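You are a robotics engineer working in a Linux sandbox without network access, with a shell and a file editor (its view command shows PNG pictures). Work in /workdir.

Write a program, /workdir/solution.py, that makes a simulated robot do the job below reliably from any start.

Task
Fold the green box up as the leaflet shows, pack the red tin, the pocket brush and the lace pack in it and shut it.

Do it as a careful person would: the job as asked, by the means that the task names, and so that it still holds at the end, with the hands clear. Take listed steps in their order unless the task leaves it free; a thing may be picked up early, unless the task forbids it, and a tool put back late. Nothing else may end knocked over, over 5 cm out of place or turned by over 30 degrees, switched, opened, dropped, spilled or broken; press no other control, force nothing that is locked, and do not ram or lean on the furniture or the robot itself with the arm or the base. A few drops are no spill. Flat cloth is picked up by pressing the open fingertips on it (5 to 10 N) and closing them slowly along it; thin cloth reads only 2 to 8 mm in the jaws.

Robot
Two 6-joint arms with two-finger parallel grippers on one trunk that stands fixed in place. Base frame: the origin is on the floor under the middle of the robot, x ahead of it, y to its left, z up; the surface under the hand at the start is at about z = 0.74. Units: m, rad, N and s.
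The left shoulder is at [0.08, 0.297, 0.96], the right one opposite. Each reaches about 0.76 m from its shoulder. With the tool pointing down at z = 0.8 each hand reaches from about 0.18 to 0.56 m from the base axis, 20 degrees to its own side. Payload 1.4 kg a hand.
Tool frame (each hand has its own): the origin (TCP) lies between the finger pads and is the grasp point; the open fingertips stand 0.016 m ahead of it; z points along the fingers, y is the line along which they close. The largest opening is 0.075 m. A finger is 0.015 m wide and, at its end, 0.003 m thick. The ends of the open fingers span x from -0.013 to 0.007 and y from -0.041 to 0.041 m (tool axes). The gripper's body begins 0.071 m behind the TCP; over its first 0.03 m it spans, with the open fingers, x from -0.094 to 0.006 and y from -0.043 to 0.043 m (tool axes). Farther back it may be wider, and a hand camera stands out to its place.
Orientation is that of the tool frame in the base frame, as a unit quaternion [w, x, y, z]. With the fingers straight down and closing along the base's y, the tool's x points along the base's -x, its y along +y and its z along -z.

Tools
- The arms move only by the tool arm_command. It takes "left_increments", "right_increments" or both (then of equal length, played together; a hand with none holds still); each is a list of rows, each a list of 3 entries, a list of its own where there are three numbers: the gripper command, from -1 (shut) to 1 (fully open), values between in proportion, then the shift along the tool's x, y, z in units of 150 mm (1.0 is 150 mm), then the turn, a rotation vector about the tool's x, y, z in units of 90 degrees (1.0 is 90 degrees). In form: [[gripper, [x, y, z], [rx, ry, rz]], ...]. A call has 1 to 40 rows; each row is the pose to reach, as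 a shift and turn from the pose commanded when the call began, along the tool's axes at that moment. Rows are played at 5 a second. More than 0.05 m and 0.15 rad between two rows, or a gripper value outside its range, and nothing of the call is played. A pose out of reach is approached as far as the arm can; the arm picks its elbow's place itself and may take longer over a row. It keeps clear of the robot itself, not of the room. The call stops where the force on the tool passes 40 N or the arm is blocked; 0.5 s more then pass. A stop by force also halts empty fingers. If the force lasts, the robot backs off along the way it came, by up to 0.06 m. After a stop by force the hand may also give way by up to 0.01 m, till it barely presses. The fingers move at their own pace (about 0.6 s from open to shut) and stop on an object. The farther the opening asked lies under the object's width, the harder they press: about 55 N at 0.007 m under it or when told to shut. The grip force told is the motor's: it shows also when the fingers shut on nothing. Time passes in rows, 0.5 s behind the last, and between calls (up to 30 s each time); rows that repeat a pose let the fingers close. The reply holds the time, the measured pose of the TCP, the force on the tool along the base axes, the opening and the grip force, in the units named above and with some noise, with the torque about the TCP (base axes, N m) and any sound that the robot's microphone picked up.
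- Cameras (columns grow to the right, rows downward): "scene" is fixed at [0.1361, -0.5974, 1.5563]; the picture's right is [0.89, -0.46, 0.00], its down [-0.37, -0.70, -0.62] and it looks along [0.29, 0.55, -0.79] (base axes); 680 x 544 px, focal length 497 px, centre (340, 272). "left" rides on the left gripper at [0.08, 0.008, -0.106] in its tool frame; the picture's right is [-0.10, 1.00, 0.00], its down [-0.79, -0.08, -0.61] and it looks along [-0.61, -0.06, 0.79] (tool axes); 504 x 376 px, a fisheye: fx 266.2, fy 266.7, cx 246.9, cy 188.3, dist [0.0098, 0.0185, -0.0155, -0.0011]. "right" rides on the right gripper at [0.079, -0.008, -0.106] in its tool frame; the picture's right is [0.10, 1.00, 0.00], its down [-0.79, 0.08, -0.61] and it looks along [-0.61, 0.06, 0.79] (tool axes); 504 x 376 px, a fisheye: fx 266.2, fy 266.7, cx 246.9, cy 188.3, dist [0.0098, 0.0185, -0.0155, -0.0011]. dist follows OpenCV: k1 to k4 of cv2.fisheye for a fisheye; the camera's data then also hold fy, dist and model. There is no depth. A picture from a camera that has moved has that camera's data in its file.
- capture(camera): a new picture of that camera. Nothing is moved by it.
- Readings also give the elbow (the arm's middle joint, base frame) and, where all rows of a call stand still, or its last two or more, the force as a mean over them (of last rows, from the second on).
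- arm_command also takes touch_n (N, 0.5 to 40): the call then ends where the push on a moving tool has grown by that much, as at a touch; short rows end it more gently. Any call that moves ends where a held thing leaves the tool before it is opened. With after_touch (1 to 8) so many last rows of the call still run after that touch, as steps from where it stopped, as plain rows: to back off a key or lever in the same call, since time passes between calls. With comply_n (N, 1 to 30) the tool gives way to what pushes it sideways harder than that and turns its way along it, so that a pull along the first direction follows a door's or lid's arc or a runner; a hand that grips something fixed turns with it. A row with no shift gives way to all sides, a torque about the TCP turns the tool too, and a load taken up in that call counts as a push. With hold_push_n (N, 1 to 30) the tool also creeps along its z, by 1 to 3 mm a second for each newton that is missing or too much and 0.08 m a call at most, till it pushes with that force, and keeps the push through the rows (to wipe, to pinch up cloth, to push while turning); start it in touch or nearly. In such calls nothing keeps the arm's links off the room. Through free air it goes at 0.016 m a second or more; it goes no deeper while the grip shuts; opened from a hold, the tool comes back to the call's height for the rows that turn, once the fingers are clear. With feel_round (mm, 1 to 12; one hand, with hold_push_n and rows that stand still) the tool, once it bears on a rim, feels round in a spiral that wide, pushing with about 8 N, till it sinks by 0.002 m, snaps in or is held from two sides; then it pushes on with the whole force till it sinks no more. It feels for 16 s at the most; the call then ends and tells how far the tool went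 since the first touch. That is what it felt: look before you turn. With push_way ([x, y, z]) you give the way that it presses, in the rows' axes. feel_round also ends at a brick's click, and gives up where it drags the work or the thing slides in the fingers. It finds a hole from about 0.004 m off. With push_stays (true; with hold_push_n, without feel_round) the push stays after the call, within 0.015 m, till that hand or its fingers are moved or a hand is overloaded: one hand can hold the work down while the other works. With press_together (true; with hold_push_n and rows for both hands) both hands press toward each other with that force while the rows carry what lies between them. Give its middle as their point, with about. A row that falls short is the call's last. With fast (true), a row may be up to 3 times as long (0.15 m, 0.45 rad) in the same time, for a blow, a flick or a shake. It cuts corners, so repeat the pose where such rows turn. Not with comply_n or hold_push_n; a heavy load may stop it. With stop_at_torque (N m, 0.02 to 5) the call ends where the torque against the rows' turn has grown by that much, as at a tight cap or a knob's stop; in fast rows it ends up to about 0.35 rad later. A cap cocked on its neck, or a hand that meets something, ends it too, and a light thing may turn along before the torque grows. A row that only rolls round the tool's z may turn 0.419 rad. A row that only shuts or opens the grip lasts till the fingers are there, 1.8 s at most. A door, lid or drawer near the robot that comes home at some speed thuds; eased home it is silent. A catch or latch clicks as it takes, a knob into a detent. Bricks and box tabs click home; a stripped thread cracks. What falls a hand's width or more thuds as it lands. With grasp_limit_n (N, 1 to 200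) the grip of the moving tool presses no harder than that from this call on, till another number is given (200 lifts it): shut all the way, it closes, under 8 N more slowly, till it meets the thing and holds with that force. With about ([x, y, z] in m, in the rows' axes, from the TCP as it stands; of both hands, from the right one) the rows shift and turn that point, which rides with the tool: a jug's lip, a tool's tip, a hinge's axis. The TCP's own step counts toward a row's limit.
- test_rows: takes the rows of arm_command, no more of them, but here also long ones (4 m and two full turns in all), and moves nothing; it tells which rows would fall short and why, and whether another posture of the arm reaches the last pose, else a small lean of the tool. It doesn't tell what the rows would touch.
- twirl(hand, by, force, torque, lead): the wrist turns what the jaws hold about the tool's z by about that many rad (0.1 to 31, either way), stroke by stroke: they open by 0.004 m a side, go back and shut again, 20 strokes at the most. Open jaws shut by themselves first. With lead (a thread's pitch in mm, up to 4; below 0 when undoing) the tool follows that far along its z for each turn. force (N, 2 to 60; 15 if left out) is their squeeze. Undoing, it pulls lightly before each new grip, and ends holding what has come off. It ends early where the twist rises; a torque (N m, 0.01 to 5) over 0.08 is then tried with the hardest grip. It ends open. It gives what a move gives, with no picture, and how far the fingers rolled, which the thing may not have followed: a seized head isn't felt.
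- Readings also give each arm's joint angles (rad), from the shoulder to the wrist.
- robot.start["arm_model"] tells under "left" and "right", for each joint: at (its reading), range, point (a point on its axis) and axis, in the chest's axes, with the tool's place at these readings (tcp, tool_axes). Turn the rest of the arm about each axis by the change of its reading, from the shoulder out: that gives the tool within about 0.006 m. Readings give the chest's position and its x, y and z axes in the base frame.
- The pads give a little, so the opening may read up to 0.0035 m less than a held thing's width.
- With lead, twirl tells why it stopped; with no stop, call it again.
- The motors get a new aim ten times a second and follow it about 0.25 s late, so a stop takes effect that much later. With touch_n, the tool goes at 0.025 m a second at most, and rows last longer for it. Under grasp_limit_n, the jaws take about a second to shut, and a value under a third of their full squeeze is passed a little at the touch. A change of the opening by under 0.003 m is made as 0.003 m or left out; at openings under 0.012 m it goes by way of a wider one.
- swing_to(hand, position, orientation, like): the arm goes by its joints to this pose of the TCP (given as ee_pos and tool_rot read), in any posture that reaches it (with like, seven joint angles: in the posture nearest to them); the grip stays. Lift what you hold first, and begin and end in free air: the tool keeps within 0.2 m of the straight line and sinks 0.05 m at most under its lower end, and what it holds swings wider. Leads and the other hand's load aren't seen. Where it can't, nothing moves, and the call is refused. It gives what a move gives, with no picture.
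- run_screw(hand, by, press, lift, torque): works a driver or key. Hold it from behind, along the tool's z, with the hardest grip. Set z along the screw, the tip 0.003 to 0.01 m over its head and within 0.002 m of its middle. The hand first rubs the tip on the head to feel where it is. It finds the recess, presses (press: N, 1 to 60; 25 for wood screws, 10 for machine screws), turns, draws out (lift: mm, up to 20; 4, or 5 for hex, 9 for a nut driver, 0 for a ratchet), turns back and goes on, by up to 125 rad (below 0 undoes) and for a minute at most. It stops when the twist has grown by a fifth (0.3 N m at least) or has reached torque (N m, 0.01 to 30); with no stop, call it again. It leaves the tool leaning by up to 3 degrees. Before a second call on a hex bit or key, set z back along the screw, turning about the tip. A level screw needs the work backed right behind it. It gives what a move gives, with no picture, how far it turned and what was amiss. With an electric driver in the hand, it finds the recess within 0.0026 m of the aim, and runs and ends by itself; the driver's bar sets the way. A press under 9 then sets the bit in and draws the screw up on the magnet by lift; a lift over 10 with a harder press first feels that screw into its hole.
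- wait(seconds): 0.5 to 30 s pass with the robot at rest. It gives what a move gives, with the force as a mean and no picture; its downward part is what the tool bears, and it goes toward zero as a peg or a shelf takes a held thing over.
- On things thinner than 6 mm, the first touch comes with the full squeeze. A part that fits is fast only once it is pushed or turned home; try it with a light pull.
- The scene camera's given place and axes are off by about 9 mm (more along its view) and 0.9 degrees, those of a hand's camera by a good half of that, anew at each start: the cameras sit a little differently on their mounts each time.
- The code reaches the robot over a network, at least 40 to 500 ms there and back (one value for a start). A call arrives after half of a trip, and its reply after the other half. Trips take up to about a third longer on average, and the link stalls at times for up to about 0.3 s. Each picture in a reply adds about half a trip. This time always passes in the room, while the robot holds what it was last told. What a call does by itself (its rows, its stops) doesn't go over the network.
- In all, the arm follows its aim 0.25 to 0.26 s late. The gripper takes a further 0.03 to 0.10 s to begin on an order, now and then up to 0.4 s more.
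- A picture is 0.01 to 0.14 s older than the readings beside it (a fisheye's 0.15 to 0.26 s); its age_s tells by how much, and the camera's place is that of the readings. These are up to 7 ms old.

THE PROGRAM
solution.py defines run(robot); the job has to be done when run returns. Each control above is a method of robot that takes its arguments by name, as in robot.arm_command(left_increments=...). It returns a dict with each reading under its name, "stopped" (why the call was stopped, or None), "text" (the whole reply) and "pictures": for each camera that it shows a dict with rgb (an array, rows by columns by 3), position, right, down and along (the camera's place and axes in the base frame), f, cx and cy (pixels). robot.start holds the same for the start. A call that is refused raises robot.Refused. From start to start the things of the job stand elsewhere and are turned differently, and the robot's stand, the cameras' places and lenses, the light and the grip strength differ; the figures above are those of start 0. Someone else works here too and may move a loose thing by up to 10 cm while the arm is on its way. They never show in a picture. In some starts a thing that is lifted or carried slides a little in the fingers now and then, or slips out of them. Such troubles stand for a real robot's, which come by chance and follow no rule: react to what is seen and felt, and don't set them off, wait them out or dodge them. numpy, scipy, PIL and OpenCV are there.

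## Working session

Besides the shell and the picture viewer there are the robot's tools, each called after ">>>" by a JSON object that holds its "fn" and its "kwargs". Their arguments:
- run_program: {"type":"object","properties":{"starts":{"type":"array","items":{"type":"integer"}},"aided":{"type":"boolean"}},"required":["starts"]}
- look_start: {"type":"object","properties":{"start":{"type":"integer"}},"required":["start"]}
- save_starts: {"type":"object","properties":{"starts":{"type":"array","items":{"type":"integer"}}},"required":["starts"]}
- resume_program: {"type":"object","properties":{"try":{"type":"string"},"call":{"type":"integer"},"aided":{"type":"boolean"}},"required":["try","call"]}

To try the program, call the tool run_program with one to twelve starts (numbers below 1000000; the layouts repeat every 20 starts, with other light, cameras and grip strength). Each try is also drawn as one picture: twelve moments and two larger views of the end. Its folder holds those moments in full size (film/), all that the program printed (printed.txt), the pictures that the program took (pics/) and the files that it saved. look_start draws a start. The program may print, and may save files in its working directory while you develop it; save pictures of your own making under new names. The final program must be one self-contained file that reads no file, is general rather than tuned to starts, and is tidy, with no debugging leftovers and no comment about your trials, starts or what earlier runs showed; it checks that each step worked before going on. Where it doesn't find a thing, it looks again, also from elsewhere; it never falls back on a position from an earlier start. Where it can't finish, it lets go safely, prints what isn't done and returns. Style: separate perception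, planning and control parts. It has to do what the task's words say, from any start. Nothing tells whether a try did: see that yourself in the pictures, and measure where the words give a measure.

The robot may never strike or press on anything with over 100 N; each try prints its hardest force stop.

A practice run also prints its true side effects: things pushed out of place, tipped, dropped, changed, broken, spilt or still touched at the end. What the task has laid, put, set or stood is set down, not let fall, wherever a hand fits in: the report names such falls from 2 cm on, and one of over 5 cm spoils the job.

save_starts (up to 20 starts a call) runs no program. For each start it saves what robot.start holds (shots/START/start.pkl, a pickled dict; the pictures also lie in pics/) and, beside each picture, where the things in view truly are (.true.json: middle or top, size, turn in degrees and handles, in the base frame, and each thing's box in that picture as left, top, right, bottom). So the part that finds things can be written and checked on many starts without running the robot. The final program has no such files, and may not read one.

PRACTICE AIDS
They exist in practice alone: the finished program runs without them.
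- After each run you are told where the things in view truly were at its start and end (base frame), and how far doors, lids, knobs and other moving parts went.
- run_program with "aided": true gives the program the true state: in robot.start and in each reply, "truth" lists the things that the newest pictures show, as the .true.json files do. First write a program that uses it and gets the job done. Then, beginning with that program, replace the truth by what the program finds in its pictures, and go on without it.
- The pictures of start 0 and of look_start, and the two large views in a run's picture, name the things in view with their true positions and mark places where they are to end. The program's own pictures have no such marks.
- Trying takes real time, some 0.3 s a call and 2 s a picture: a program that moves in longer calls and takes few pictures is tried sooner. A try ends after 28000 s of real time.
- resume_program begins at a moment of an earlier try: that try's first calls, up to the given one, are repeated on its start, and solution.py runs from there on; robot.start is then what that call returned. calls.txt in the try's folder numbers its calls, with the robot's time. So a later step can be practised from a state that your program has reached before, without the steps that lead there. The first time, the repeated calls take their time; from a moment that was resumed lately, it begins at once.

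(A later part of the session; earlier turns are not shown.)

View /workdir/runs/122_start294/film.png

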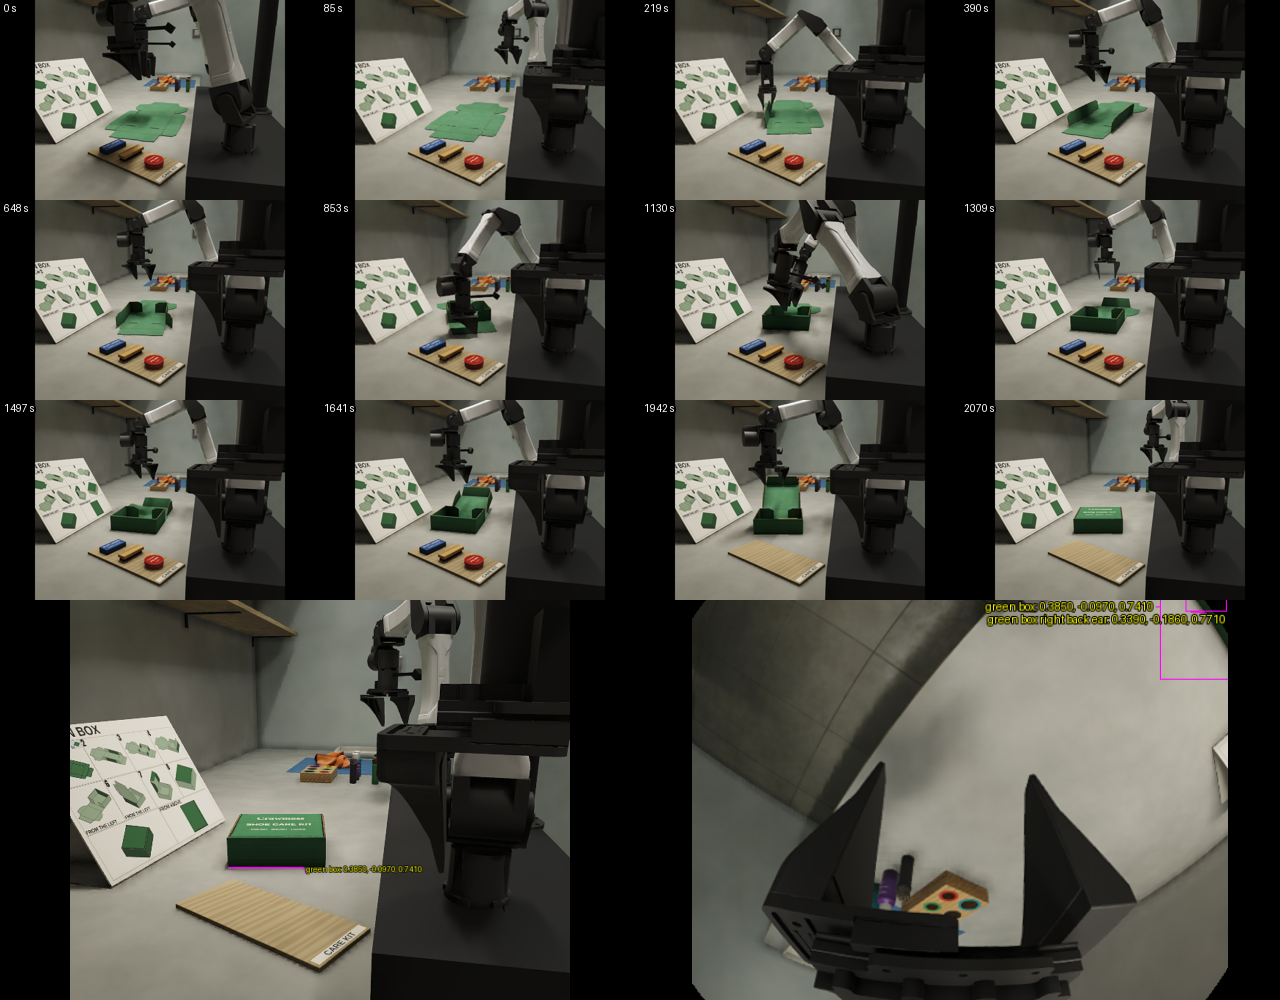

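```bash
cd /workdir && cat src/i_job.py
```

```text
# =============================================================================
# The job
# =============================================================================

# Where the box is best worked on (x, y, yaw) with its lid to the right; turned or mirrored if the lid lies to the left.
WALL_STATION, FRONT_STATION, LID_STATION = (0.378, -0.215, 195), (0.37, -0.08, 170), (0.39, -0.10, 178)
GOODS_SPOTS = [np.array([x, y, TABLE_Z])
               for x, y in ((0.5, 0.25), (0.33, 0.35), (0.35, 0.1), (0.6, 0.05), (0.45, -0.4))]
BOX_SPOTS = [np.array([x, y, TABLE_Z]) for x, y in ((0.42, -0.4), (0.45, -0.15), (0.42, 0.15))]
# What a lid that was nearly shut and a front wall that was nearly rolled spring back to.
SPRUNG = {"lid": [{"back": 50, "lid": 42}],
          "front": [{"front": 51, "rim": rim, "inner": inner} for rim, inner in ((1, 17), (45, 38), (38, 70))]}
COMFORT = 0.5  # a plan worth less than this is a reason to slide the box to a better place
SLANT_SHORTFALL = 8 * MM  # a slanted hand comes down short of an item by this times the sine of its slant


class Job:
    def __init__(self, robot):
        self.arms = Arms(robot)
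        self.cameras, self.planner = Cameras(self.arms), Planner(self.arms)
        self.parked = {hand: parking(hand, robot.start["pictures"]["scene"]["position"]) for hand in HANDS}
        self.station, self.board, self.locked, self.doubted, self.slips = WALL_STATION, None, [], Pose(), 0

    @property
    def box(self):
        return self.planner.box

    # ----- moving about

    def go(self, hand, way, margin=0.015):
        for _ in range(3):
            if not self.arms.travel(hand, self.planner.transit(hand, way, margin)):
                return
        raise Failure("the %s hand's way is blocked" % hand)

    def park(self, *hands):
        for hand in hands:
            if np.linalg.norm(self.arms.pose(hand).p - self.parked[hand].p) > 0.04:
                self.go(hand, Way(self.parked[hand], MAX_GAP))

    def look_from(self, hand, target, bearing, **stance):
        way = self.planner.viewpoint(hand, target, bearing, **stance)
        if way is None:
            return []
        self.park(other(hand))
        return [] if self.arms.travel(hand, self.planner.transit(hand, way, 0.028)) else [self.cameras.look(hand)]

    def look_at(self, spot, aside=0.0):
        hand = nearer_hand(spot)
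        return self.look_from(hand, spot, bearing_of(spot - ARM_BASE[hand]) + aside)

    # ----- finding things

    def survey(self):
        """Finds the blank, calibrates both arms and the scene camera on it, and maps what stands near."""
        first = [self.cameras.view(name, picture) for name, picture in self.arms.robot.start["pictures"].items()]
        self.planner.set_box(search_blank(first) or Box(Pose()))
        if not any(self.measure_blank(earlier) for earlier in (first, [], [])) and self.cameras.scene is None:
            raise Failure("the flat box cannot be made out")
        self.check_board()

    def find_blank(self, scene, earlier):
        """A coarse pose of the blank from the scene picture, or if need be from the hands' pictures too."""
        blank = search_blank([scene]) or search_blank([scene] + earlier)
        return blank or search_blank([scene] + [view for spot in BOX_SPOTS for view in self.look_at(spot)])

    def overview(self):
        self.park(*HANDS)
        return self.cameras.look("scene")

    def measure_blank(self, earlier):
        """One round of the survey. Returns False if the blank was not seen well or did not lie still."""
        self.cameras.scene = None
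        scene = self.overview()
        blank = self.find_blank(scene, earlier)
        if blank is None:
            return False
        self.planner.set_box(blank)
        self.map_table(earlier + [scene])
        views = [view for hand in HANDS for view in self.circle(hand)]
        again = self.overview()
        self.cameras.learn_tints(views + [scene, again])
        calibrated = calibrate(views, blank)
        if calibrated is None:
            return False
        self.arms.recalibrate(calibrated[0])
        self.planner.set_box(calibrated[1])
        self.cameras.scene = locate_camera(scene, blank, self.box)
        for view in views + [scene]:
            self.cameras.place(view)
        self.map_table([scene] + views)
        return not stirred(scene, again)

    def circle(self, hand):
        """Pictures of the blank in many postures of one arm."""
        base, views = ARM_BASE[hand], []
        spots = sorted((self.box.at(0, y, 0) for y in (-110, 0, 130, 220)),
                       key=lambda spot: np.linalg.norm(spot - base))
        for k, (roll, lean, pitch, distance) in enumerate(((-80, -15, 0, 0.27), (-70, 12, 15, 0.22), (0, 20, 20, 0.3),
                                                           (5, -15, 0, 0.23), (75, -20, 10, 0.3), (80, 15, 0, 0.24))):
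            for spot in spots[k % 3::-1]:
                seen = self.look_from(hand, spot, bearing_of(spot - base) + roll, lean=lean, pitch=pitch,
                                      distance=distance)
                views += seen
                if seen:
                    break
        return views

    def map_table(self, views):
        self.map_board(views)
        leaflet = find_leaflet(views)
        if leaflet:
            middle = leaflet @ Pose((0.045, 0, LEAFLET[1] / 2 - 0.03))
            self.planner.slabs["leaflet"] = Slab(middle, (0.1, *(LEAFLET + [0.02, 0.08])))

    def map_board(self, views):
        board = find_board(views)
        if board:
            self.board = board
            self.planner.slabs["board"] = Slab(board.shifted(-UP * BOARD[2] / 2), BOARD + [0, BOARD_LABEL, 0])
            self.planner.slabs["goods"] = Slab(board.shifted(UP * 0.011), (0.095, 0.25, 0.022))
        return board

    def check_board(self):
        """Takes a near look at the goods' board, searching the table for it if need be."""
        for spot in ([self.board.p] if self.board else []) + GOODS_SPOTS:
            views = self.look_at(spot, -25)
            if self.map_board(views):
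                self.map_board(views + self.look_at(self.board.p, 25))
                return
        raise Failure("the goods are nowhere to be seen")

    def observe(self, hand, worked, *outcomes):
        """Looks at the box from two sides, and from more if need be, until its model fits the pictures.

        If it may have been moved or have sprung open, a first look is taken before the hand moves.
        """
        guesses, views, fit = [*outcomes, self.box], [], None
        sprung = [self.box.folded(folds) for folds in SPRUNG.get(worked[0], ())]
        if sprung or not outcomes:
            glances = [self.cameras.look(eye) for eye in (hand, "scene")]
            guesses.insert(0, track(glances, guesses + sprung, worked, self.locked).box)
        self.planner.set_box(*guesses)
        ahead = wrap(2 * self.box.pose.yaw()) / 2
        nearer = math.copysign(70, wrap(self.arms.pose(hand).yaw() + 180 - ahead))
        for eye, aside in itertools.product((hand, other(hand)), (nearer, -nearer, 0)):
            along = self.box.pose.inverse()(self.box.crease(worked[0]).p)[1] / MM
            seen = self.look_from(eye, self.box.at(0, 0.85 * along, 20) + turn(UP, ahead)[:, 0] * 0.035, ahead + aside)
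            views += seen + ([self.cameras.look("scene")] if seen and not views else [])
            if seen and len(views) > 2:
                fit = track(views, guesses + sprung, worked, self.locked)
                sure = fit.doubt.get(worked[0], 0) < 2 and max(fit.doubt.values(), default=0) < 6
                if fit.sound and (sure or len(views) > 4):
                    break
                self.planner.set_box(fit.box, *guesses)
        if not fit or not fit.sound:
            raise Failure("the box cannot be made out")
        self.planner.set_box(fit.box)

    def drift(self, hand):
        """The small shift from the model to the box as a hand sees it from close by, or None if it has been moved."""
        loose = {name: 1.5 for name in HINGES if abs(self.box.angles[name]) > 8}
        views, tool = [self.cameras.look(hand)], self.arms.pose(hand)
        near = Fit(views, self.box, 0.004, loose, (12, 8, 5, 3))
        far = Fit(views, self.box, 0.008, loose, (22, 16, 12, 8, 5, 3))
        fit = far if far.share > max(0.8, near.share + 0.15) else near
        shift, limit = fit.box.pose @ self.box.pose.inverse(), 14 if fit.share > 0.8 else 7.5
        if fit.matched > 0.45 * fit.expected - 3 and tool.apart(shift @ tool, 0.05) < limit * MM:
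            return shift
        checked, self.doubted = self.doubted.apart(self.box.pose) < 5 * MM, self.box.pose
        return Pose() if checked else None

    def find(self, name):
        """Looks for an item, first where it should be, and notes all the goods in sight."""
        slabs = self.planner.slabs
        spots = [slabs[name].pose.p if name in slabs else self.board.p, *np.linspace(self.box.pose.p, self.board.p, 3)]
        for aside, spot in [*itertools.product((0, 70, -70), spots), *itertools.product((0,), GOODS_SPOTS)]:
            for view in self.look_at(spot, aside):
                found = {each: find_item(view, each, spot, self.box, self.board) for each in GOODS}
                slabs.update({each: Slab(pose, GOODS[each]) for each, pose in found.items() if pose})
                if found[name]:
                    return
        raise Failure("the %s is nowhere to be seen" % name)

    def item_drift(self, hand, name):
        """The shift from an item's model to the item as a hand sees it from close by, or None if it is gone."""
        model = self.planner.slabs[name].pose
        seen = find_item(self.cameras.look(hand), name, model.p, self.box, self.board, model)
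        if seen is None:
            return None
        shortfall = self.arms.pose(hand).R[:, 2] * [1, 1, 0] * SLANT_SHORTFALL
        seen = Pose(seen.p + shortfall, turn(UP, wrap(2 * (seen.yaw() - model.yaw())) / 2) @ model.R)
        self.planner.slabs[name] = Slab(seen, GOODS[name])
        return seen @ model.inverse() if seen.apart(model, 0.04) < 25 * MM else None

    # ----- doing one step

    def approach(self, hand, strokes, margin=0.015):
        """Takes a hand to where some strokes begin and fits them to the box as seen from there; None if it is gone."""
        self.go(hand, strokes[0].ways[0], margin)
        shift = self.drift(hand)
        return shift and [stroke.moved(shift) for stroke in strokes]

    def perform(self, plan):
        """Carries out a plan. Returns False if the box was no longer where the plan has it."""
        hand, helper = plan.hand, other(plan.hand)
        self.park(hand if plan.pin else helper)
        pin = self.approach(helper, plan.pin) if plan.pin else []
        if pin is None:
            return False
        pinned = pin and plan.option.pins.during.stop or len(plan.strokes)
        halted = bool(self.arms.play(helper, pin[:2]))
        slipped = halted and self.arms.pose(helper).apart(pin[1].ways[-1].pose, 0) > 5 * MM
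        self.slips += slipped
        strokes = None if slipped else self.approach(hand, plan.strokes)
        stopped = strokes and self.arms.play(hand, strokes[:pinned])
        if stopped:
            self.arms.let_go(hand)
        self.arms.play(helper, pin[2:])
        if strokes and not stopped and self.arms.play(hand, strokes[pinned:]):
            self.arms.let_go(hand)
        return bool(strokes)

    def attempt(self, plan, worked, outcome):
        """Carries out a plan and looks at what came of it."""
        performed = self.perform(plan)
        self.observe(plan.hand, worked, *[outcome] * performed)
        return performed

    def slide(self, goal):
        """Slides the box to a pose by one of its standing sides, in stages if need be."""
        for _ in range(5):
            if goal.apart(self.box.pose) < 0.014:
                return
            stages = [self.box.pose.towards(goal, share) for share in (1.0, 0.6, 0.35, 0.2)]
            plans = ((stage, self.planner.plan(drag_action(self.box, stage), least))
                     for least in (0.5, 0.2) for stage in stages)
            stage, plan = next((found for found in plans if found[1]), (None, None))
            if plan is None:
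                return
            self.attempt(plan, SIDES, Box(stage, self.box.angles))

    def station_pose(self):
        x, y, yaw = self.station
        if self.box.pose.R[0, 0] > 0:
            y, yaw = (y, yaw - 180) if self.station == WALL_STATION else (-y, 180 - yaw)
        return Pose.planar(x, y, TABLE_Z, yaw)

    def move_to(self, station):
        self.station = station
        self.slide(next(self.planner.places(self.station_pose()), self.box.pose))

    def prepare(self, make, avoid=()):
        """Plans an action, first sliding the box to a better place for it if that is needed and possible."""
        def fresh():
            action = make(self.box)
            for index in avoid:
                action.options[index % len(action.options)].penalty += 0.3
            return action

        for _ in range(2):
            action = fresh()
            plan = self.planner.plan(action, 0.05)
            best, goal = plan.worth + 0.1 if plan else -np.inf, None
            if best >= COMFORT + 0.1 or not handles(self.box):
                break
            for pose in itertools.islice(self.planner.places(self.station_pose()), 500):
                there = self.planner.plan(action, max(best, 0.2), pose, enough=0.85)
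                if there and there.worth > best:
                    best, goal = there.worth, pose
                if best >= COMFORT + 0.2:
                    break
            if goal is None:
                break
            self.slide(goal)
        else:
            plan = self.planner.plan(fresh(), 0.05)
        if plan is None:
            raise Failure("neither hand can reach to %s" % action.name)
        return plan

    def work(self, what, done, make, hinges, tries=7):
        """Repeats an action, differently if it did not help, until it has had its effect."""
        failed = {}
        for _ in range(tries):
            if done():
                return
            before = self.box.angles[hinges[0]]
            plan = self.prepare(make, failed.get(make(self.box).name, ()))
            if self.attempt(plan, hinges, self.box.folded(plan.outcome)) and self.box.angles[hinges[0]] < before + 4:
                failed.setdefault(plan.action.name, []).append(plan.action.options.index(plan.option))
        if not done():
            raise Failure("%s: it stands at %.0f degrees" % (what, self.box.angles[hinges[0]]))

    def crease(self, name, least):
        self.work("folding the " + title(name), lambda: self.box.angles[name] >= least,
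                  lambda box: crease_action(box, name), family(name), 10)

    # ----- the steps

    def raise_sides(self):
        def ease(name):
            plan = self.planner.plan(crease_action(self.box, name))
            return plan.worth if plan else -1

        first, second = sorted(SIDES, key=ease, reverse=True)
        self.crease(first, 56)
        self.move_to(WALL_STATION)
        self.crease(second, 86)
        self.crease(first, 86)

    def turn_in(self, ears, least):
        for name in ears:
            self.work("turning in the " + title(name), lambda: self.box.angles[name] >= least,
                      lambda box: ear_action(box, name), [name, PANELS[name].parent])

    def turn_ears(self):
        self.turn_in(BACK_EARS + FRONT_EARS, 83)
        self.turn_in(FRONT_EARS, 79)

    def square_sides(self):
        """The ear of a side that leans outward stands too high for the rim to fold over it."""
        for name in SIDES:
            with contextlib.suppress(Failure):
                self.work("squaring the side", lambda: self.box.angles[name] >= 85,
                          lambda box: square_action(box, name), family(name), 2)

    def hook_front(self):
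        """Rolls the front wall over the ears until it stays there."""
        for count in range(6):
            if self.box.angles["front"] >= HOOKED:
                return
            self.square_sides()
            self.arms.clicks = 0
            curled = self.box.angles["front"] >= 25 and curl(self.box) >= CURLED
            plan = self.prepare(reroll_action if curled else lambda box: roll_action(box, count))
            self.attempt(plan, FRONT, self.box.folded(plan.outcome))
        if self.box.angles["front"] < HOOKED:
            raise Failure("the front wall does not stay up")

    def roll_front(self):
        self.crease("inner", 14)
        self.station = FRONT_STATION
        for force in (21, 26, 30, 30):
            self.hook_front()
            seated = self.attempt(self.prepare(lambda box: seat_action(box, force)), FRONT, self.box)
            if seated and self.box.angles["front"] >= HOOKED:
                if self.arms.clicks >= 2:
                    break
                self.attempt(self.prepare(roll_action), FRONT, self.box)
        self.hook_front()
        if self.arms.clicks < 2:
            print("The front wall's tabs were not heard to click home.")
        self.locked = FRONT + SIDES
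        self.planner.set_box(self.box.folded(dict.fromkeys(self.locked, 90)))

    def crease_lid(self):
        self.move_to(LID_STATION)
        self.crease("flap", 62)
        for name in WINGS:
            self.crease(name, 88)

    def raise_back(self):
        self.turn_in(BACK_EARS, 79)
        self.work("lifting the lid", lambda: self.box.angles["back"] >= 11, lift_action, LID[:3] + BACK_EARS)
        self.work("raising the back wall", lambda: self.box.angles["back"] >= 30, raise_action, LID[:3] + BACK_EARS)

    def pack(self):
        self.check_board()
        del self.planner.slabs["goods"]
        for name in GOODS:
            with contextlib.suppress(Failure):
                self.pack_item(name)
        for name in GOODS:
            if name not in self.planner.slabs or not self.packed(name):
                self.pack_item(name)

    def packed(self, name, slack=0.0):
        """Whether an item lies in the box, clear of where the wings and the flap go in."""
        pose, half = self.box.pose.inverse() @ self.planner.slabs[name].pose, GOODS[name][:2] / 2
        extent = half if name == "red tin" else abs(pose.R[:2, :2]) @ half
        wing = WINGS[int(pose.p[0] < 0)]
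        room = np.clip(84 + polar(PANELS[wing].length, self.box.angles[wing])[0], 78, 83)
        return np.all(abs(pose.p[:2] - [0, 5 * MM]) + extent < np.array([room, 72]) * MM + slack)

    def make_way(self, name):
        """Slides the box to where an item can be both taken and put into it. Returns whether there is such a place."""
        for pose in itertools.islice(self.planner.places(self.station_pose()), 0, 1200, 8):
            if plan_transfer(self.planner.with_box(Box(pose, self.box.angles)), name, 0.25)[1]:
                self.slide(pose)
                return True
        return False

    def pack_item(self, name):
        self.find(name)
        for _ in range(8):
            if self.packed(name):
                return
            worth, taking, grip = plan_transfer(self.planner, name, -0.3)
            if taking is None and self.packed(name, 15 * MM):
                return
            raking = worth < 0.15 and self.planner.plan(rake_action(self.planner.slabs, name), 0.05)
            if worth < 0.15 and not raking:
                if self.make_way(name):
                    continue
                raking = self.planner.plan(rake_action(self.planner.slabs, name, 20 * MM), 0.05)
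            if not raking and not taking:
                raise Failure("the %s is out of reach" % name)
            self.transfer(name, raking or taking, None if raking else grip)
        if not self.packed(name):
            raise Failure("the %s does not get into the box" % name)

    def transfer(self, name, taking, grip):
        """Takes an item into the box, or without a grip only rakes it nearer, and looks where it then lies."""
        hand = taking.hand
        self.park(other(hand))
        self.go(hand, taking.strokes[0].ways[0])
        shift = self.item_drift(hand, name)
        if shift:
            if self.planner.rate(hand, taking.strokes, taking.action.touched, shift=shift) < 0:
                return
            stopped = self.arms.play(hand, [stroke.moved(shift) for stroke in taking.strokes])
            if stopped or grip and not self.set_down(hand, name, grip):
                self.arms.let_go(hand)
        self.find(name)

    def set_down(self, hand, name, grip):
        """Sets a held item down in the box, or else back where it lay. Returns False on a slip or a stop."""
        origin = self.planner.slabs.pop(name).pose
        for _ in range(3):
            setting = self.arms.holding(hand) and self.planner.plan(put_action(self.box, name, hand, grip), -0.2)
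            strokes = setting and self.approach(hand, setting.strokes, 0.04)
            if strokes or not setting:
                break
            self.observe(hand, LID[:3])
        if not self.arms.holding(hand):
            return False
        if not strokes:
            strokes = put(origin @ grip.inverse(), GOODS[name][1])
            self.go(hand, strokes[0].ways[0], 0.04)
        self.planner.slabs[name] = Slab(strokes[1].ways[0].pose @ grip, GOODS[name])
        return not self.arms.play(hand, strokes)

    def shut(self):
        for name in GOODS:
            self.planner.slabs.pop(name, None)
        self.slips = 0
        self.work("shutting the lid", lambda: self.box.angles["lid"] + self.box.angles["back"] > 174,
                  lambda box: shut_action(box, self.slips), ["lid", "back", "flap"])


def run(robot):
    job = Job(robot)
    steps = [("finding the box", job.survey), ("sides up", job.raise_sides), ("ears in", job.turn_ears),
             ("front wall", job.roll_front), ("flap and wings", job.crease_lid), ("back wall", job.raise_back),
             ("packing", job.pack), ("shutting", job.shut)]
    for count, (_, step) in enumerate(steps):
        try:
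            step()
        except (Failure, robot.Refused) as trouble:
            print("Stopped: %s. Not done: %s." % (trouble, ", ".join(name for name, _ in steps[count:])))
            break
    for hand in HANDS:
        try:
            job.park(hand)
        except (Failure, robot.Refused) as trouble:
            print("The %s hand could not be taken back: %s." % (hand, trouble))
```

```bash
cd /workdir; ls runs/122_start294/pics | tail -44 | grep png | tr '\n' ' '; echo; for d in runs/122_*; do echo "$d $(ls $d/pics | grep png | sort -n | tail -26 | sed -E 's/_(.).*/\1/' | tr '\n' ' ')"; done
```

```text
843_right.png 847_left.png 850_left.png 857_left.png 865_right.png 869_left.png 872_left.png 878_left.png 886_right.png 890_right.png 898_right.png 899_scene.png 902_right.png 906_left.png 911_right.png 946_right.png 947_scene.png 951_right.png 952_scene.png 955_right.png 958_right.png 962_left.png 
runs/122_start281 784l 790l 798r 802l 805l 812l 820r 824l 828l 834l 837l 843l 852r 855r 863r 864s 867r 871l 876r 910r 911s 915r 916s 919r 922r 926l 
runs/122_start282 772l 775l 778l 784l 792r 796l 800l 806l 814r 818l 821l 827l 836r 839r 847r 848s 851r 855l 860r 898r 899s 903r 904s 907r 910r 914l 
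runs/122_start283 746l 749l 752l 758l 766r 770l 774l 780l 788r 792l 795l 801l 810r 814l 822l 823s 826l 829l 834r 866r 867s 871r 872s 875r 878r 882l 
runs/122_start284 755l 758l 761l 768l 777r 782l 785l 791l 799r 803l 806l 812l 821r 824r 832r 833s 836r 840l 845r 883r 884s 888r 889s 892r 895r 899l 
runs/122_start285 831l 835l 838l 844l 854r 858l 861l 867l 875r 879l 882l 888l 897r 900r 908r 909s 912r 916l 921r 959r 960s 964r 965s 968r 971r 975l 
runs/122_start288 827l 834l 837l 843l 851r 855l 858l 865l 868l 874l 878l 884l 892r 895r 903r 904s 907r 911l 916r 954r 955s 959r 960s 963r 966r 970l 
runs/122_start291 922l 926l 929l 935l 944r 949l 952l 959l 967r 971l 974l 980l 988r 992r 1000r 1001s 1004r 1008l 1013r 1051r 1052s 1056r 1057s 1060r 1063r 1067l 
runs/122_start292 854l 857l 860l 867l 876r 881l 884l 890l 898r 902l 905l 911l 920r 923r 931r 932s 935r 939l 944r 979r 980s 984r 985s 988r 991r 995l 
runs/122_start294 822l 825l 830r 836r 843r 847l 850l 857l 865r 869l 872l 878l 886r 890r 898r 899s 902r 906l 911r 946r 947s 951r 952s 955r 958r 962l 
runs/122_start295 787l 790l 793l 799l 807r 811l 814l 821l 829r 833l 836l 842l 850r 854r 862r 863s 866r 870l 875r 908r 909s 913r 914s 917r 920r 924l 
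runs/122_start298 936l 939l 942l 949l 958r 962l 965l 972l 980r 984l 989r 995r 1002r 1006r 1014r 1015s 1018r 1022l 1027r 1062r 1063s 1067r 1068s 1071r 1074r 1078l 
runs/122_start299 862l 866l 869l 875l 886r 890l 895r 901r 908r 911r 914r 920r 928r 931r 939r 940s 943r 947l 952r 985r 986s 990r 991s 994r 997r 1001l 
```

```bash
cd /workdir && cat src/g_actions.py
```

```text
# =============================================================================
# Planning: the options for each step
# =============================================================================

SIDES = [("side", 1), ("side", -1)]
WINGS = [("wing", 1), ("wing", -1)]
FRONT_EARS = [("front ear", 1), ("front ear", -1)]
BACK_EARS = [("back ear", 1), ("back ear", -1)]
FRONT = ["front", "rim", "inner"] + FRONT_EARS
LID = ["back", "lid", "flap"] + WINGS
SPINS = (0, 90, 180, 270)
EASY_REACH = 0.535


def both(*values):
    return [sign * value for value in values for sign in ((1, -1) if value else (1,))]


def handles(box):
    """The walls by which the box can be slid about."""
    return [name for name in SIDES if box.angles[name] > 55]


def stances(box, name, spins, tilts, alongs, per_degree=1 / 150):
    creases = {along: box.crease(name, along) for along in alongs}
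    return [(abs(tilt) * per_degree + abs(along) / 400, Stance(creases[along], spin, tilt))
            for spin, tilt, along in itertools.product(spins, tilts, alongs)]


def presses(box, spots, leans, tilts, spins, force, drag=0.0, hold=0.0):
    """Options for pressing on a spot of the box, the hand leaning over to its front; earlier values are preferred."""
    def make(spot, lean, tilt, spin):
        R = box.pose.R @ turn((1, 0, 0), lean) @ turn((0, 1, 0), tilt) @ axes_zy(-UP, (1, 0, 0)) @ turn(UP, spin)
        return pin(R, box.at(*spot), force, box.way(0, 1, 0) * drag, hold)

    return [Option(k / 40 + j / 20 + abs(tilt) / 200, make, spot, lean, tilt, spin)
            for (k, spot), (j, lean), tilt, spin in itertools.product(enumerate(spots), enumerate(leans), tilts, spins)]


def pry_action(box, name):
    return Action("pry", [Option(penalty + (50 - lean) / 33, pry, stance, PANELS[name].length, box.angles[name], lean)
                          for penalty, stance in stances(box, name, (0, 180), both(0, 7, 15), both(0, 20), 1 / 18)
                          for lean in (50, 42, 35)], family(name), {name: 21})


def swing_action(box, name, tops, press=3):
    return Action("swing", [Option(penalty + (tops[0] - top) / 120, raise_and_swing, stance, PANELS[name].length,
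                                   box.angles[name], top, press, outcome={name: KEEP * top + 2})
                            for penalty, stance in stances(box, name, (0, 180), both(0, 20, 35), both(0, 25))
                            for top in tops], family(name))


def press_action(box, name):
    return Action("press", [Option(penalty, press_over, stance, PANELS[name].length, box.angles[name], 150)
                            for penalty, stance in stances(box, name, (90, -90), both(0, 20), both(0, 20))],
                  family(name), dict.fromkeys(family(name), -18) | {name: 90})


def fold_over_action(box, name):
    length, angle = PANELS[name].length, box.angles[name]
    return Action("fold", [Option(penalty + (38 - lean) / 50, fold_over, stance, length, angle, 158, lean)
                           for penalty, stance in stances(box, name, (0, 180), both(0, 15), both(0, 20))
                           for lean in (38, 32)], family(name), {name: 93})


def crease_action(box, name):
    """The next stage in creasing a panel that lies on the table. The card keeps only part of each fold."""
    angle = box.angles[name]
    if angle < 14:
        return pry_action(box, name)
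    if name in SIDES:
        tops = (140,) if handles(box) else (140, 130, 120, 112)
        return swing_action(box, name, tops, 9) if angle < 77 else press_action(box, name)
    if name in WINGS:
        return swing_action(box, name, (128, 120)) if angle < 60 else fold_over_action(box, name)
    return swing_action(box, name, (125,))


def ear_action(box, name):
    angle, up = box.angles[name], np.sign(box.crease(name).R[2, 1])
    on_rim = box.angles["front"] >= HOOKED
    spots = [(x, -78, 62) for x in both(0, 50)] if on_rim else [(0, -180, 3), (60, -185, 3), (-60, -185, 3)]
    pins = Pins(presses(box, spots, (25, 45), both(0, 25), SPINS, 7)
                + presses(box, [(0, 180, 3), (0, 250, 3)], (-25, -45), both(0, 25), SPINS, 7), FRONT + ["lid"])
    grips = [(tilt, Stance(box.crease(name, up * 8), spin, tilt - up * 90)) for spin in (0, 180)
             for tilt in both(0, 10, 20)]
    return Action("ear", [Option(abs(tilt) / 150 + (152 - top) / 30, roll_ear, stance, angle, top, pins=pins,
                                 outcome={name: KEEP * top + 2})
                          for tilt, stance in grips if ear_radius(stance) < 46 for top in (152, 146, 138)],
                  [name, PANELS[name].parent])


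def square_action(box, name):
    return Action("square", [Option(penalty, square, stance, box.angles[name])
                             for penalty, stance in stances(box, name, (0, 180), both(0, 20, 35), both(0, 25))],
                  [name], {name: 90})


def front_pins(box):
    return Pins(presses(box, [(0, 30, 3), (0, 18, 3)], (-25, -18, -32), both(0, 20), (90, 270), 11), ["base"],
                during=slice(1, -3))


def curl(box):
    return box.angles["rim"] + box.angles["inner"]


def roll_action(box, failures=0):
    """Where the rim has not given at all, each new try pushes higher up on the inner wall."""
    pins, inset = front_pins(box), 44 - 5 * (failures % 3) * (curl(box) < 30)
    return Action("roll", [Option(penalty, roll_over, stance, box.angles["front"], curl(box), inset, pins=pins)
                           for penalty, stance in stances(box, "front", (0, 180), both(0, 12, 25, 35), (0,))],
                  FRONT, dict.fromkeys(FRONT, 90))


def reroll_action(box):
    """The fingers stand at one end of the wall and the hand tilts towards the other."""
    pins = front_pins(box)
    grips = [Stance(box.crease("front", side * along), spin, side * tilt)
             for side, spin in ((1, 0), (-1, 180)) for tilt in (28, 31) for along in (55, 48, 65)]
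    return Action("reroll", [Option(0.0, roll_again, stance, box.angles["front"], pins=pins) for stance in grips],
                  FRONT, dict.fromkeys(FRONT, 90))


def seat_action(box, force):
    spots = [(x, -76, 65) for x in both(0, 30)]
    return Action("seat", presses(box, spots, (-10, -20, 0), both(0, 20, 35), SPINS, force), FRONT)


def base_pins(box, folds):
    return Pins(presses(box, [(0, y, 3) for y in (5, -10, 20)], (25, 32, 18), both(0, 15), SPINS, 12),
                ["base"], folds)


def lift_action(box):
    pins = base_pins(box, {"back": 55})
    choices = itertools.product((50, 42), (0, 180), both(0, 15, 30), both(0, 25))
    options = [Option((50 - top) / 40 + abs(tilt) / 150 + abs(along) / 400, lift_lid, box, along, spin, tilt, top,
                      pins=pins) for top, spin, tilt, along in choices]
    return Action("lift", options, LID, {"back": 18})


def raise_action(box):
    back, lid = box.angles["back"], box.angles["lid"]
    pins = {top: base_pins(box, {"back": top, "lid": lid + 12}) for top in (89, 82, 75)}
    return Action("raise", [Option(penalty + (89 - top) / 40, raise_back, stance, back, lid, top, pins=pins[top])
                            for penalty, stance in stances(box, "back", (0, 180), both(0, 15, 30), (0,))
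                            for top in pins], LID, {"back": 42})


def shut_action(box, slips=0):
    if box.angles["back"] + box.angles["lid"] > 162:
        spots = [(x, -50, 65) for x in both(0, 25)]
        return Action("press shut", presses(box, spots, both(0, 15), both(0, 20), SPINS, 15, hold=5.0), LID,
                      dict.fromkeys(LID, 90))
    rim = min(2 * slips - 71, -67)
    spots = {side: [(side * x, rim, 63) for x in (35, 48)] for side in (1, -1)}
    pins = {side: Pins(presses(box, spots[side], (70, 64, 76), both(0, 20), (90, 270), 16, 3), FRONT,
                       {"back": 90, "lid": 55}, slice(2, 5)) for side in spots}
    options = [Option(abs(tilt) / 150 + abs(along) / 200, shut, Stance(box.crease("back", along), spin, tilt),
                      *(box.angles[name] for name in LID[:3]), pins=pins[np.sign(along)])
               for spin, tilt, along in itertools.product((0, 180), both(0, 10, 20, 28), both(25, 40))]
    return Action("shut", options, LID + FRONT, dict.fromkeys(LID + BACK_EARS, 90))


def drag_action(box, goal):
    shift = goal @ box.pose.inverse()
    walls = [(name, box.angles[name]) for name in handles(box)]
    outward = 24 if box.angles["front"] >= HOOKED else 12
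    return Action("drag", [Option(penalty + abs(90 + lean - angle) / 150, carry, stance, angle, lean, shift)
                           for name, angle in walls for lean in both(0, 18) if -outward < 90 + lean - angle < 36
                           for penalty, stance in stances(box, name, (0, 180), both(0, 20, 35), both(0, 25))], SIDES)


def item_yaws(name):
    return range(0, 360, 30 if name == "red tin" else 180)


def other_goods(slabs, name):
    return [slabs[each] for each in GOODS if each != name and each in slabs]


def pick_action(slabs, name):
    """Where other goods lie close by, the jaws open less, and may nudge them."""
    def make(yaw, tilt, lean):
        R = spun[yaw].pose.R @ turn((1, 0, 0), lean) @ turn((0, 1, 0), tilt) @ DOWN
        return pick(spun[yaw], R, max(rooms[yaw] / 2 - 2, 5))

    def room(item):
        flanks = item.pose(np.array([(x * MM, y, 0) for x in both(8) for y in both(item.half[1])]))
        return np.clip(min([np.inf] + [slab.distance(flanks).min() / MM for slab in other_goods(slabs, name)]), 0, 30)

    spun = {yaw: Slab(slabs[name].pose @ Pose(R=turn(UP, yaw)), 2 * slabs[name].half) for yaw in item_yaws(name)}
    rooms = {yaw: room(item) for yaw, item in spun.items()}
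    return Action("pick", [Option(abs(tilt) / 150 + abs(lean) / 50 + (30 - rooms[yaw]) / 80, make, yaw, tilt, lean)
                           for yaw, tilt, lean in itertools.product(spun, both(0, 12, 24, 34), both(0, 8))],
                  [*GOODS, "board"])


def rake_action(slabs, name, least=0.0):
    """Draws an item into easy reach, or by `least` if it is there already, as far as the other goods leave room."""
    item, hand = slabs[name], nearer_hand(slabs[name].pose.p)
    inward = (ARM_BASE[hand] - item.pose.p) * [1, 1, 0]
    way = item.pose.R[:, 1] * np.sign(item.pose.R[:, 1] @ inward)
    way = way if way @ unit(inward) > 0.6 and name != "red tin" else unit(inward)
    room = [slab.distance(item.pose.p + way * item.half[1]) - 6 * MM for slab in other_goods(slabs, name)]
    distance = min([max(np.linalg.norm(inward) - EASY_REACH, least), *room])
    options = [Option(tilt / 150 + abs(spin) / 900, rake, item, way, distance, tilt, spin)
               for tilt, spin in itertools.product((10, 20, 28, 36, 44, 52), both(0, 90)) if distance > 18 * MM]
    return Action("rake", options, [name, "board"], hands=[hand])


def put_action(box, name, hand, grip):
    """`grip` is the item's pose in the tool's frame. The flat goods lie on the robot's side, the tin beyond."""
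    near, size = -np.sign(box.pose.R[0, 0]), GOODS[name]
    x, y = {"red tin": (-44, 8), "pocket brush": (30, 35), "lace pack": (28, -21)}[name]

    def make(yaw, dx, dy, lean):
        tipped = turn((1, 0, 0), lean)
        lift = CARD + size[2] / 2 + size[1] / 2 * abs(tipped[2, 1])
        pose = box.pose @ Pose(((x + dx) * near * MM, (y + dy) * MM, lift), turn(UP, yaw) @ tipped)
        return put(pose @ grip.inverse(), size[1])

    shifts = [(0, 0), (0, -16), (0, 16)] if name == "red tin" else [(0, 0), (-4, 3)]
    return Action("put", [Option(math.hypot(*shift) / 200 + abs(lean) / 60, make, yaw, *shift, lean)
                          for yaw, shift, lean in itertools.product(item_yaws(name), shifts, both(0, 8, 15))],
                  ["base", name], hands=[hand])


def plan_transfer(planner, name, least):
    """The worth of the best pair of a pick and a put for an item, the plan for that pick, and its grip."""
    item, best = planner.slabs[name], (least, None, None)
    action = pick_action(planner.slabs, name)
    for option, hand in itertools.product(sorted(action.options, key=lambda option: option.penalty), HANDS):
        taking = planner.plan(Action("pick", [option], action.touched, hands=[hand]),
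                              max(best[0] + option.penalty, 0.15))
        if taking:
            grip = taking.strokes[1].ways[0].pose.inverse() @ item.pose
            setting = planner.plan(put_action(planner.box, name, hand, grip), max(best[0], 0.05))
            if setting and setting.worth > best[0]:
                best = (min(taking.worth, setting.worth), taking, grip)
    return best
```

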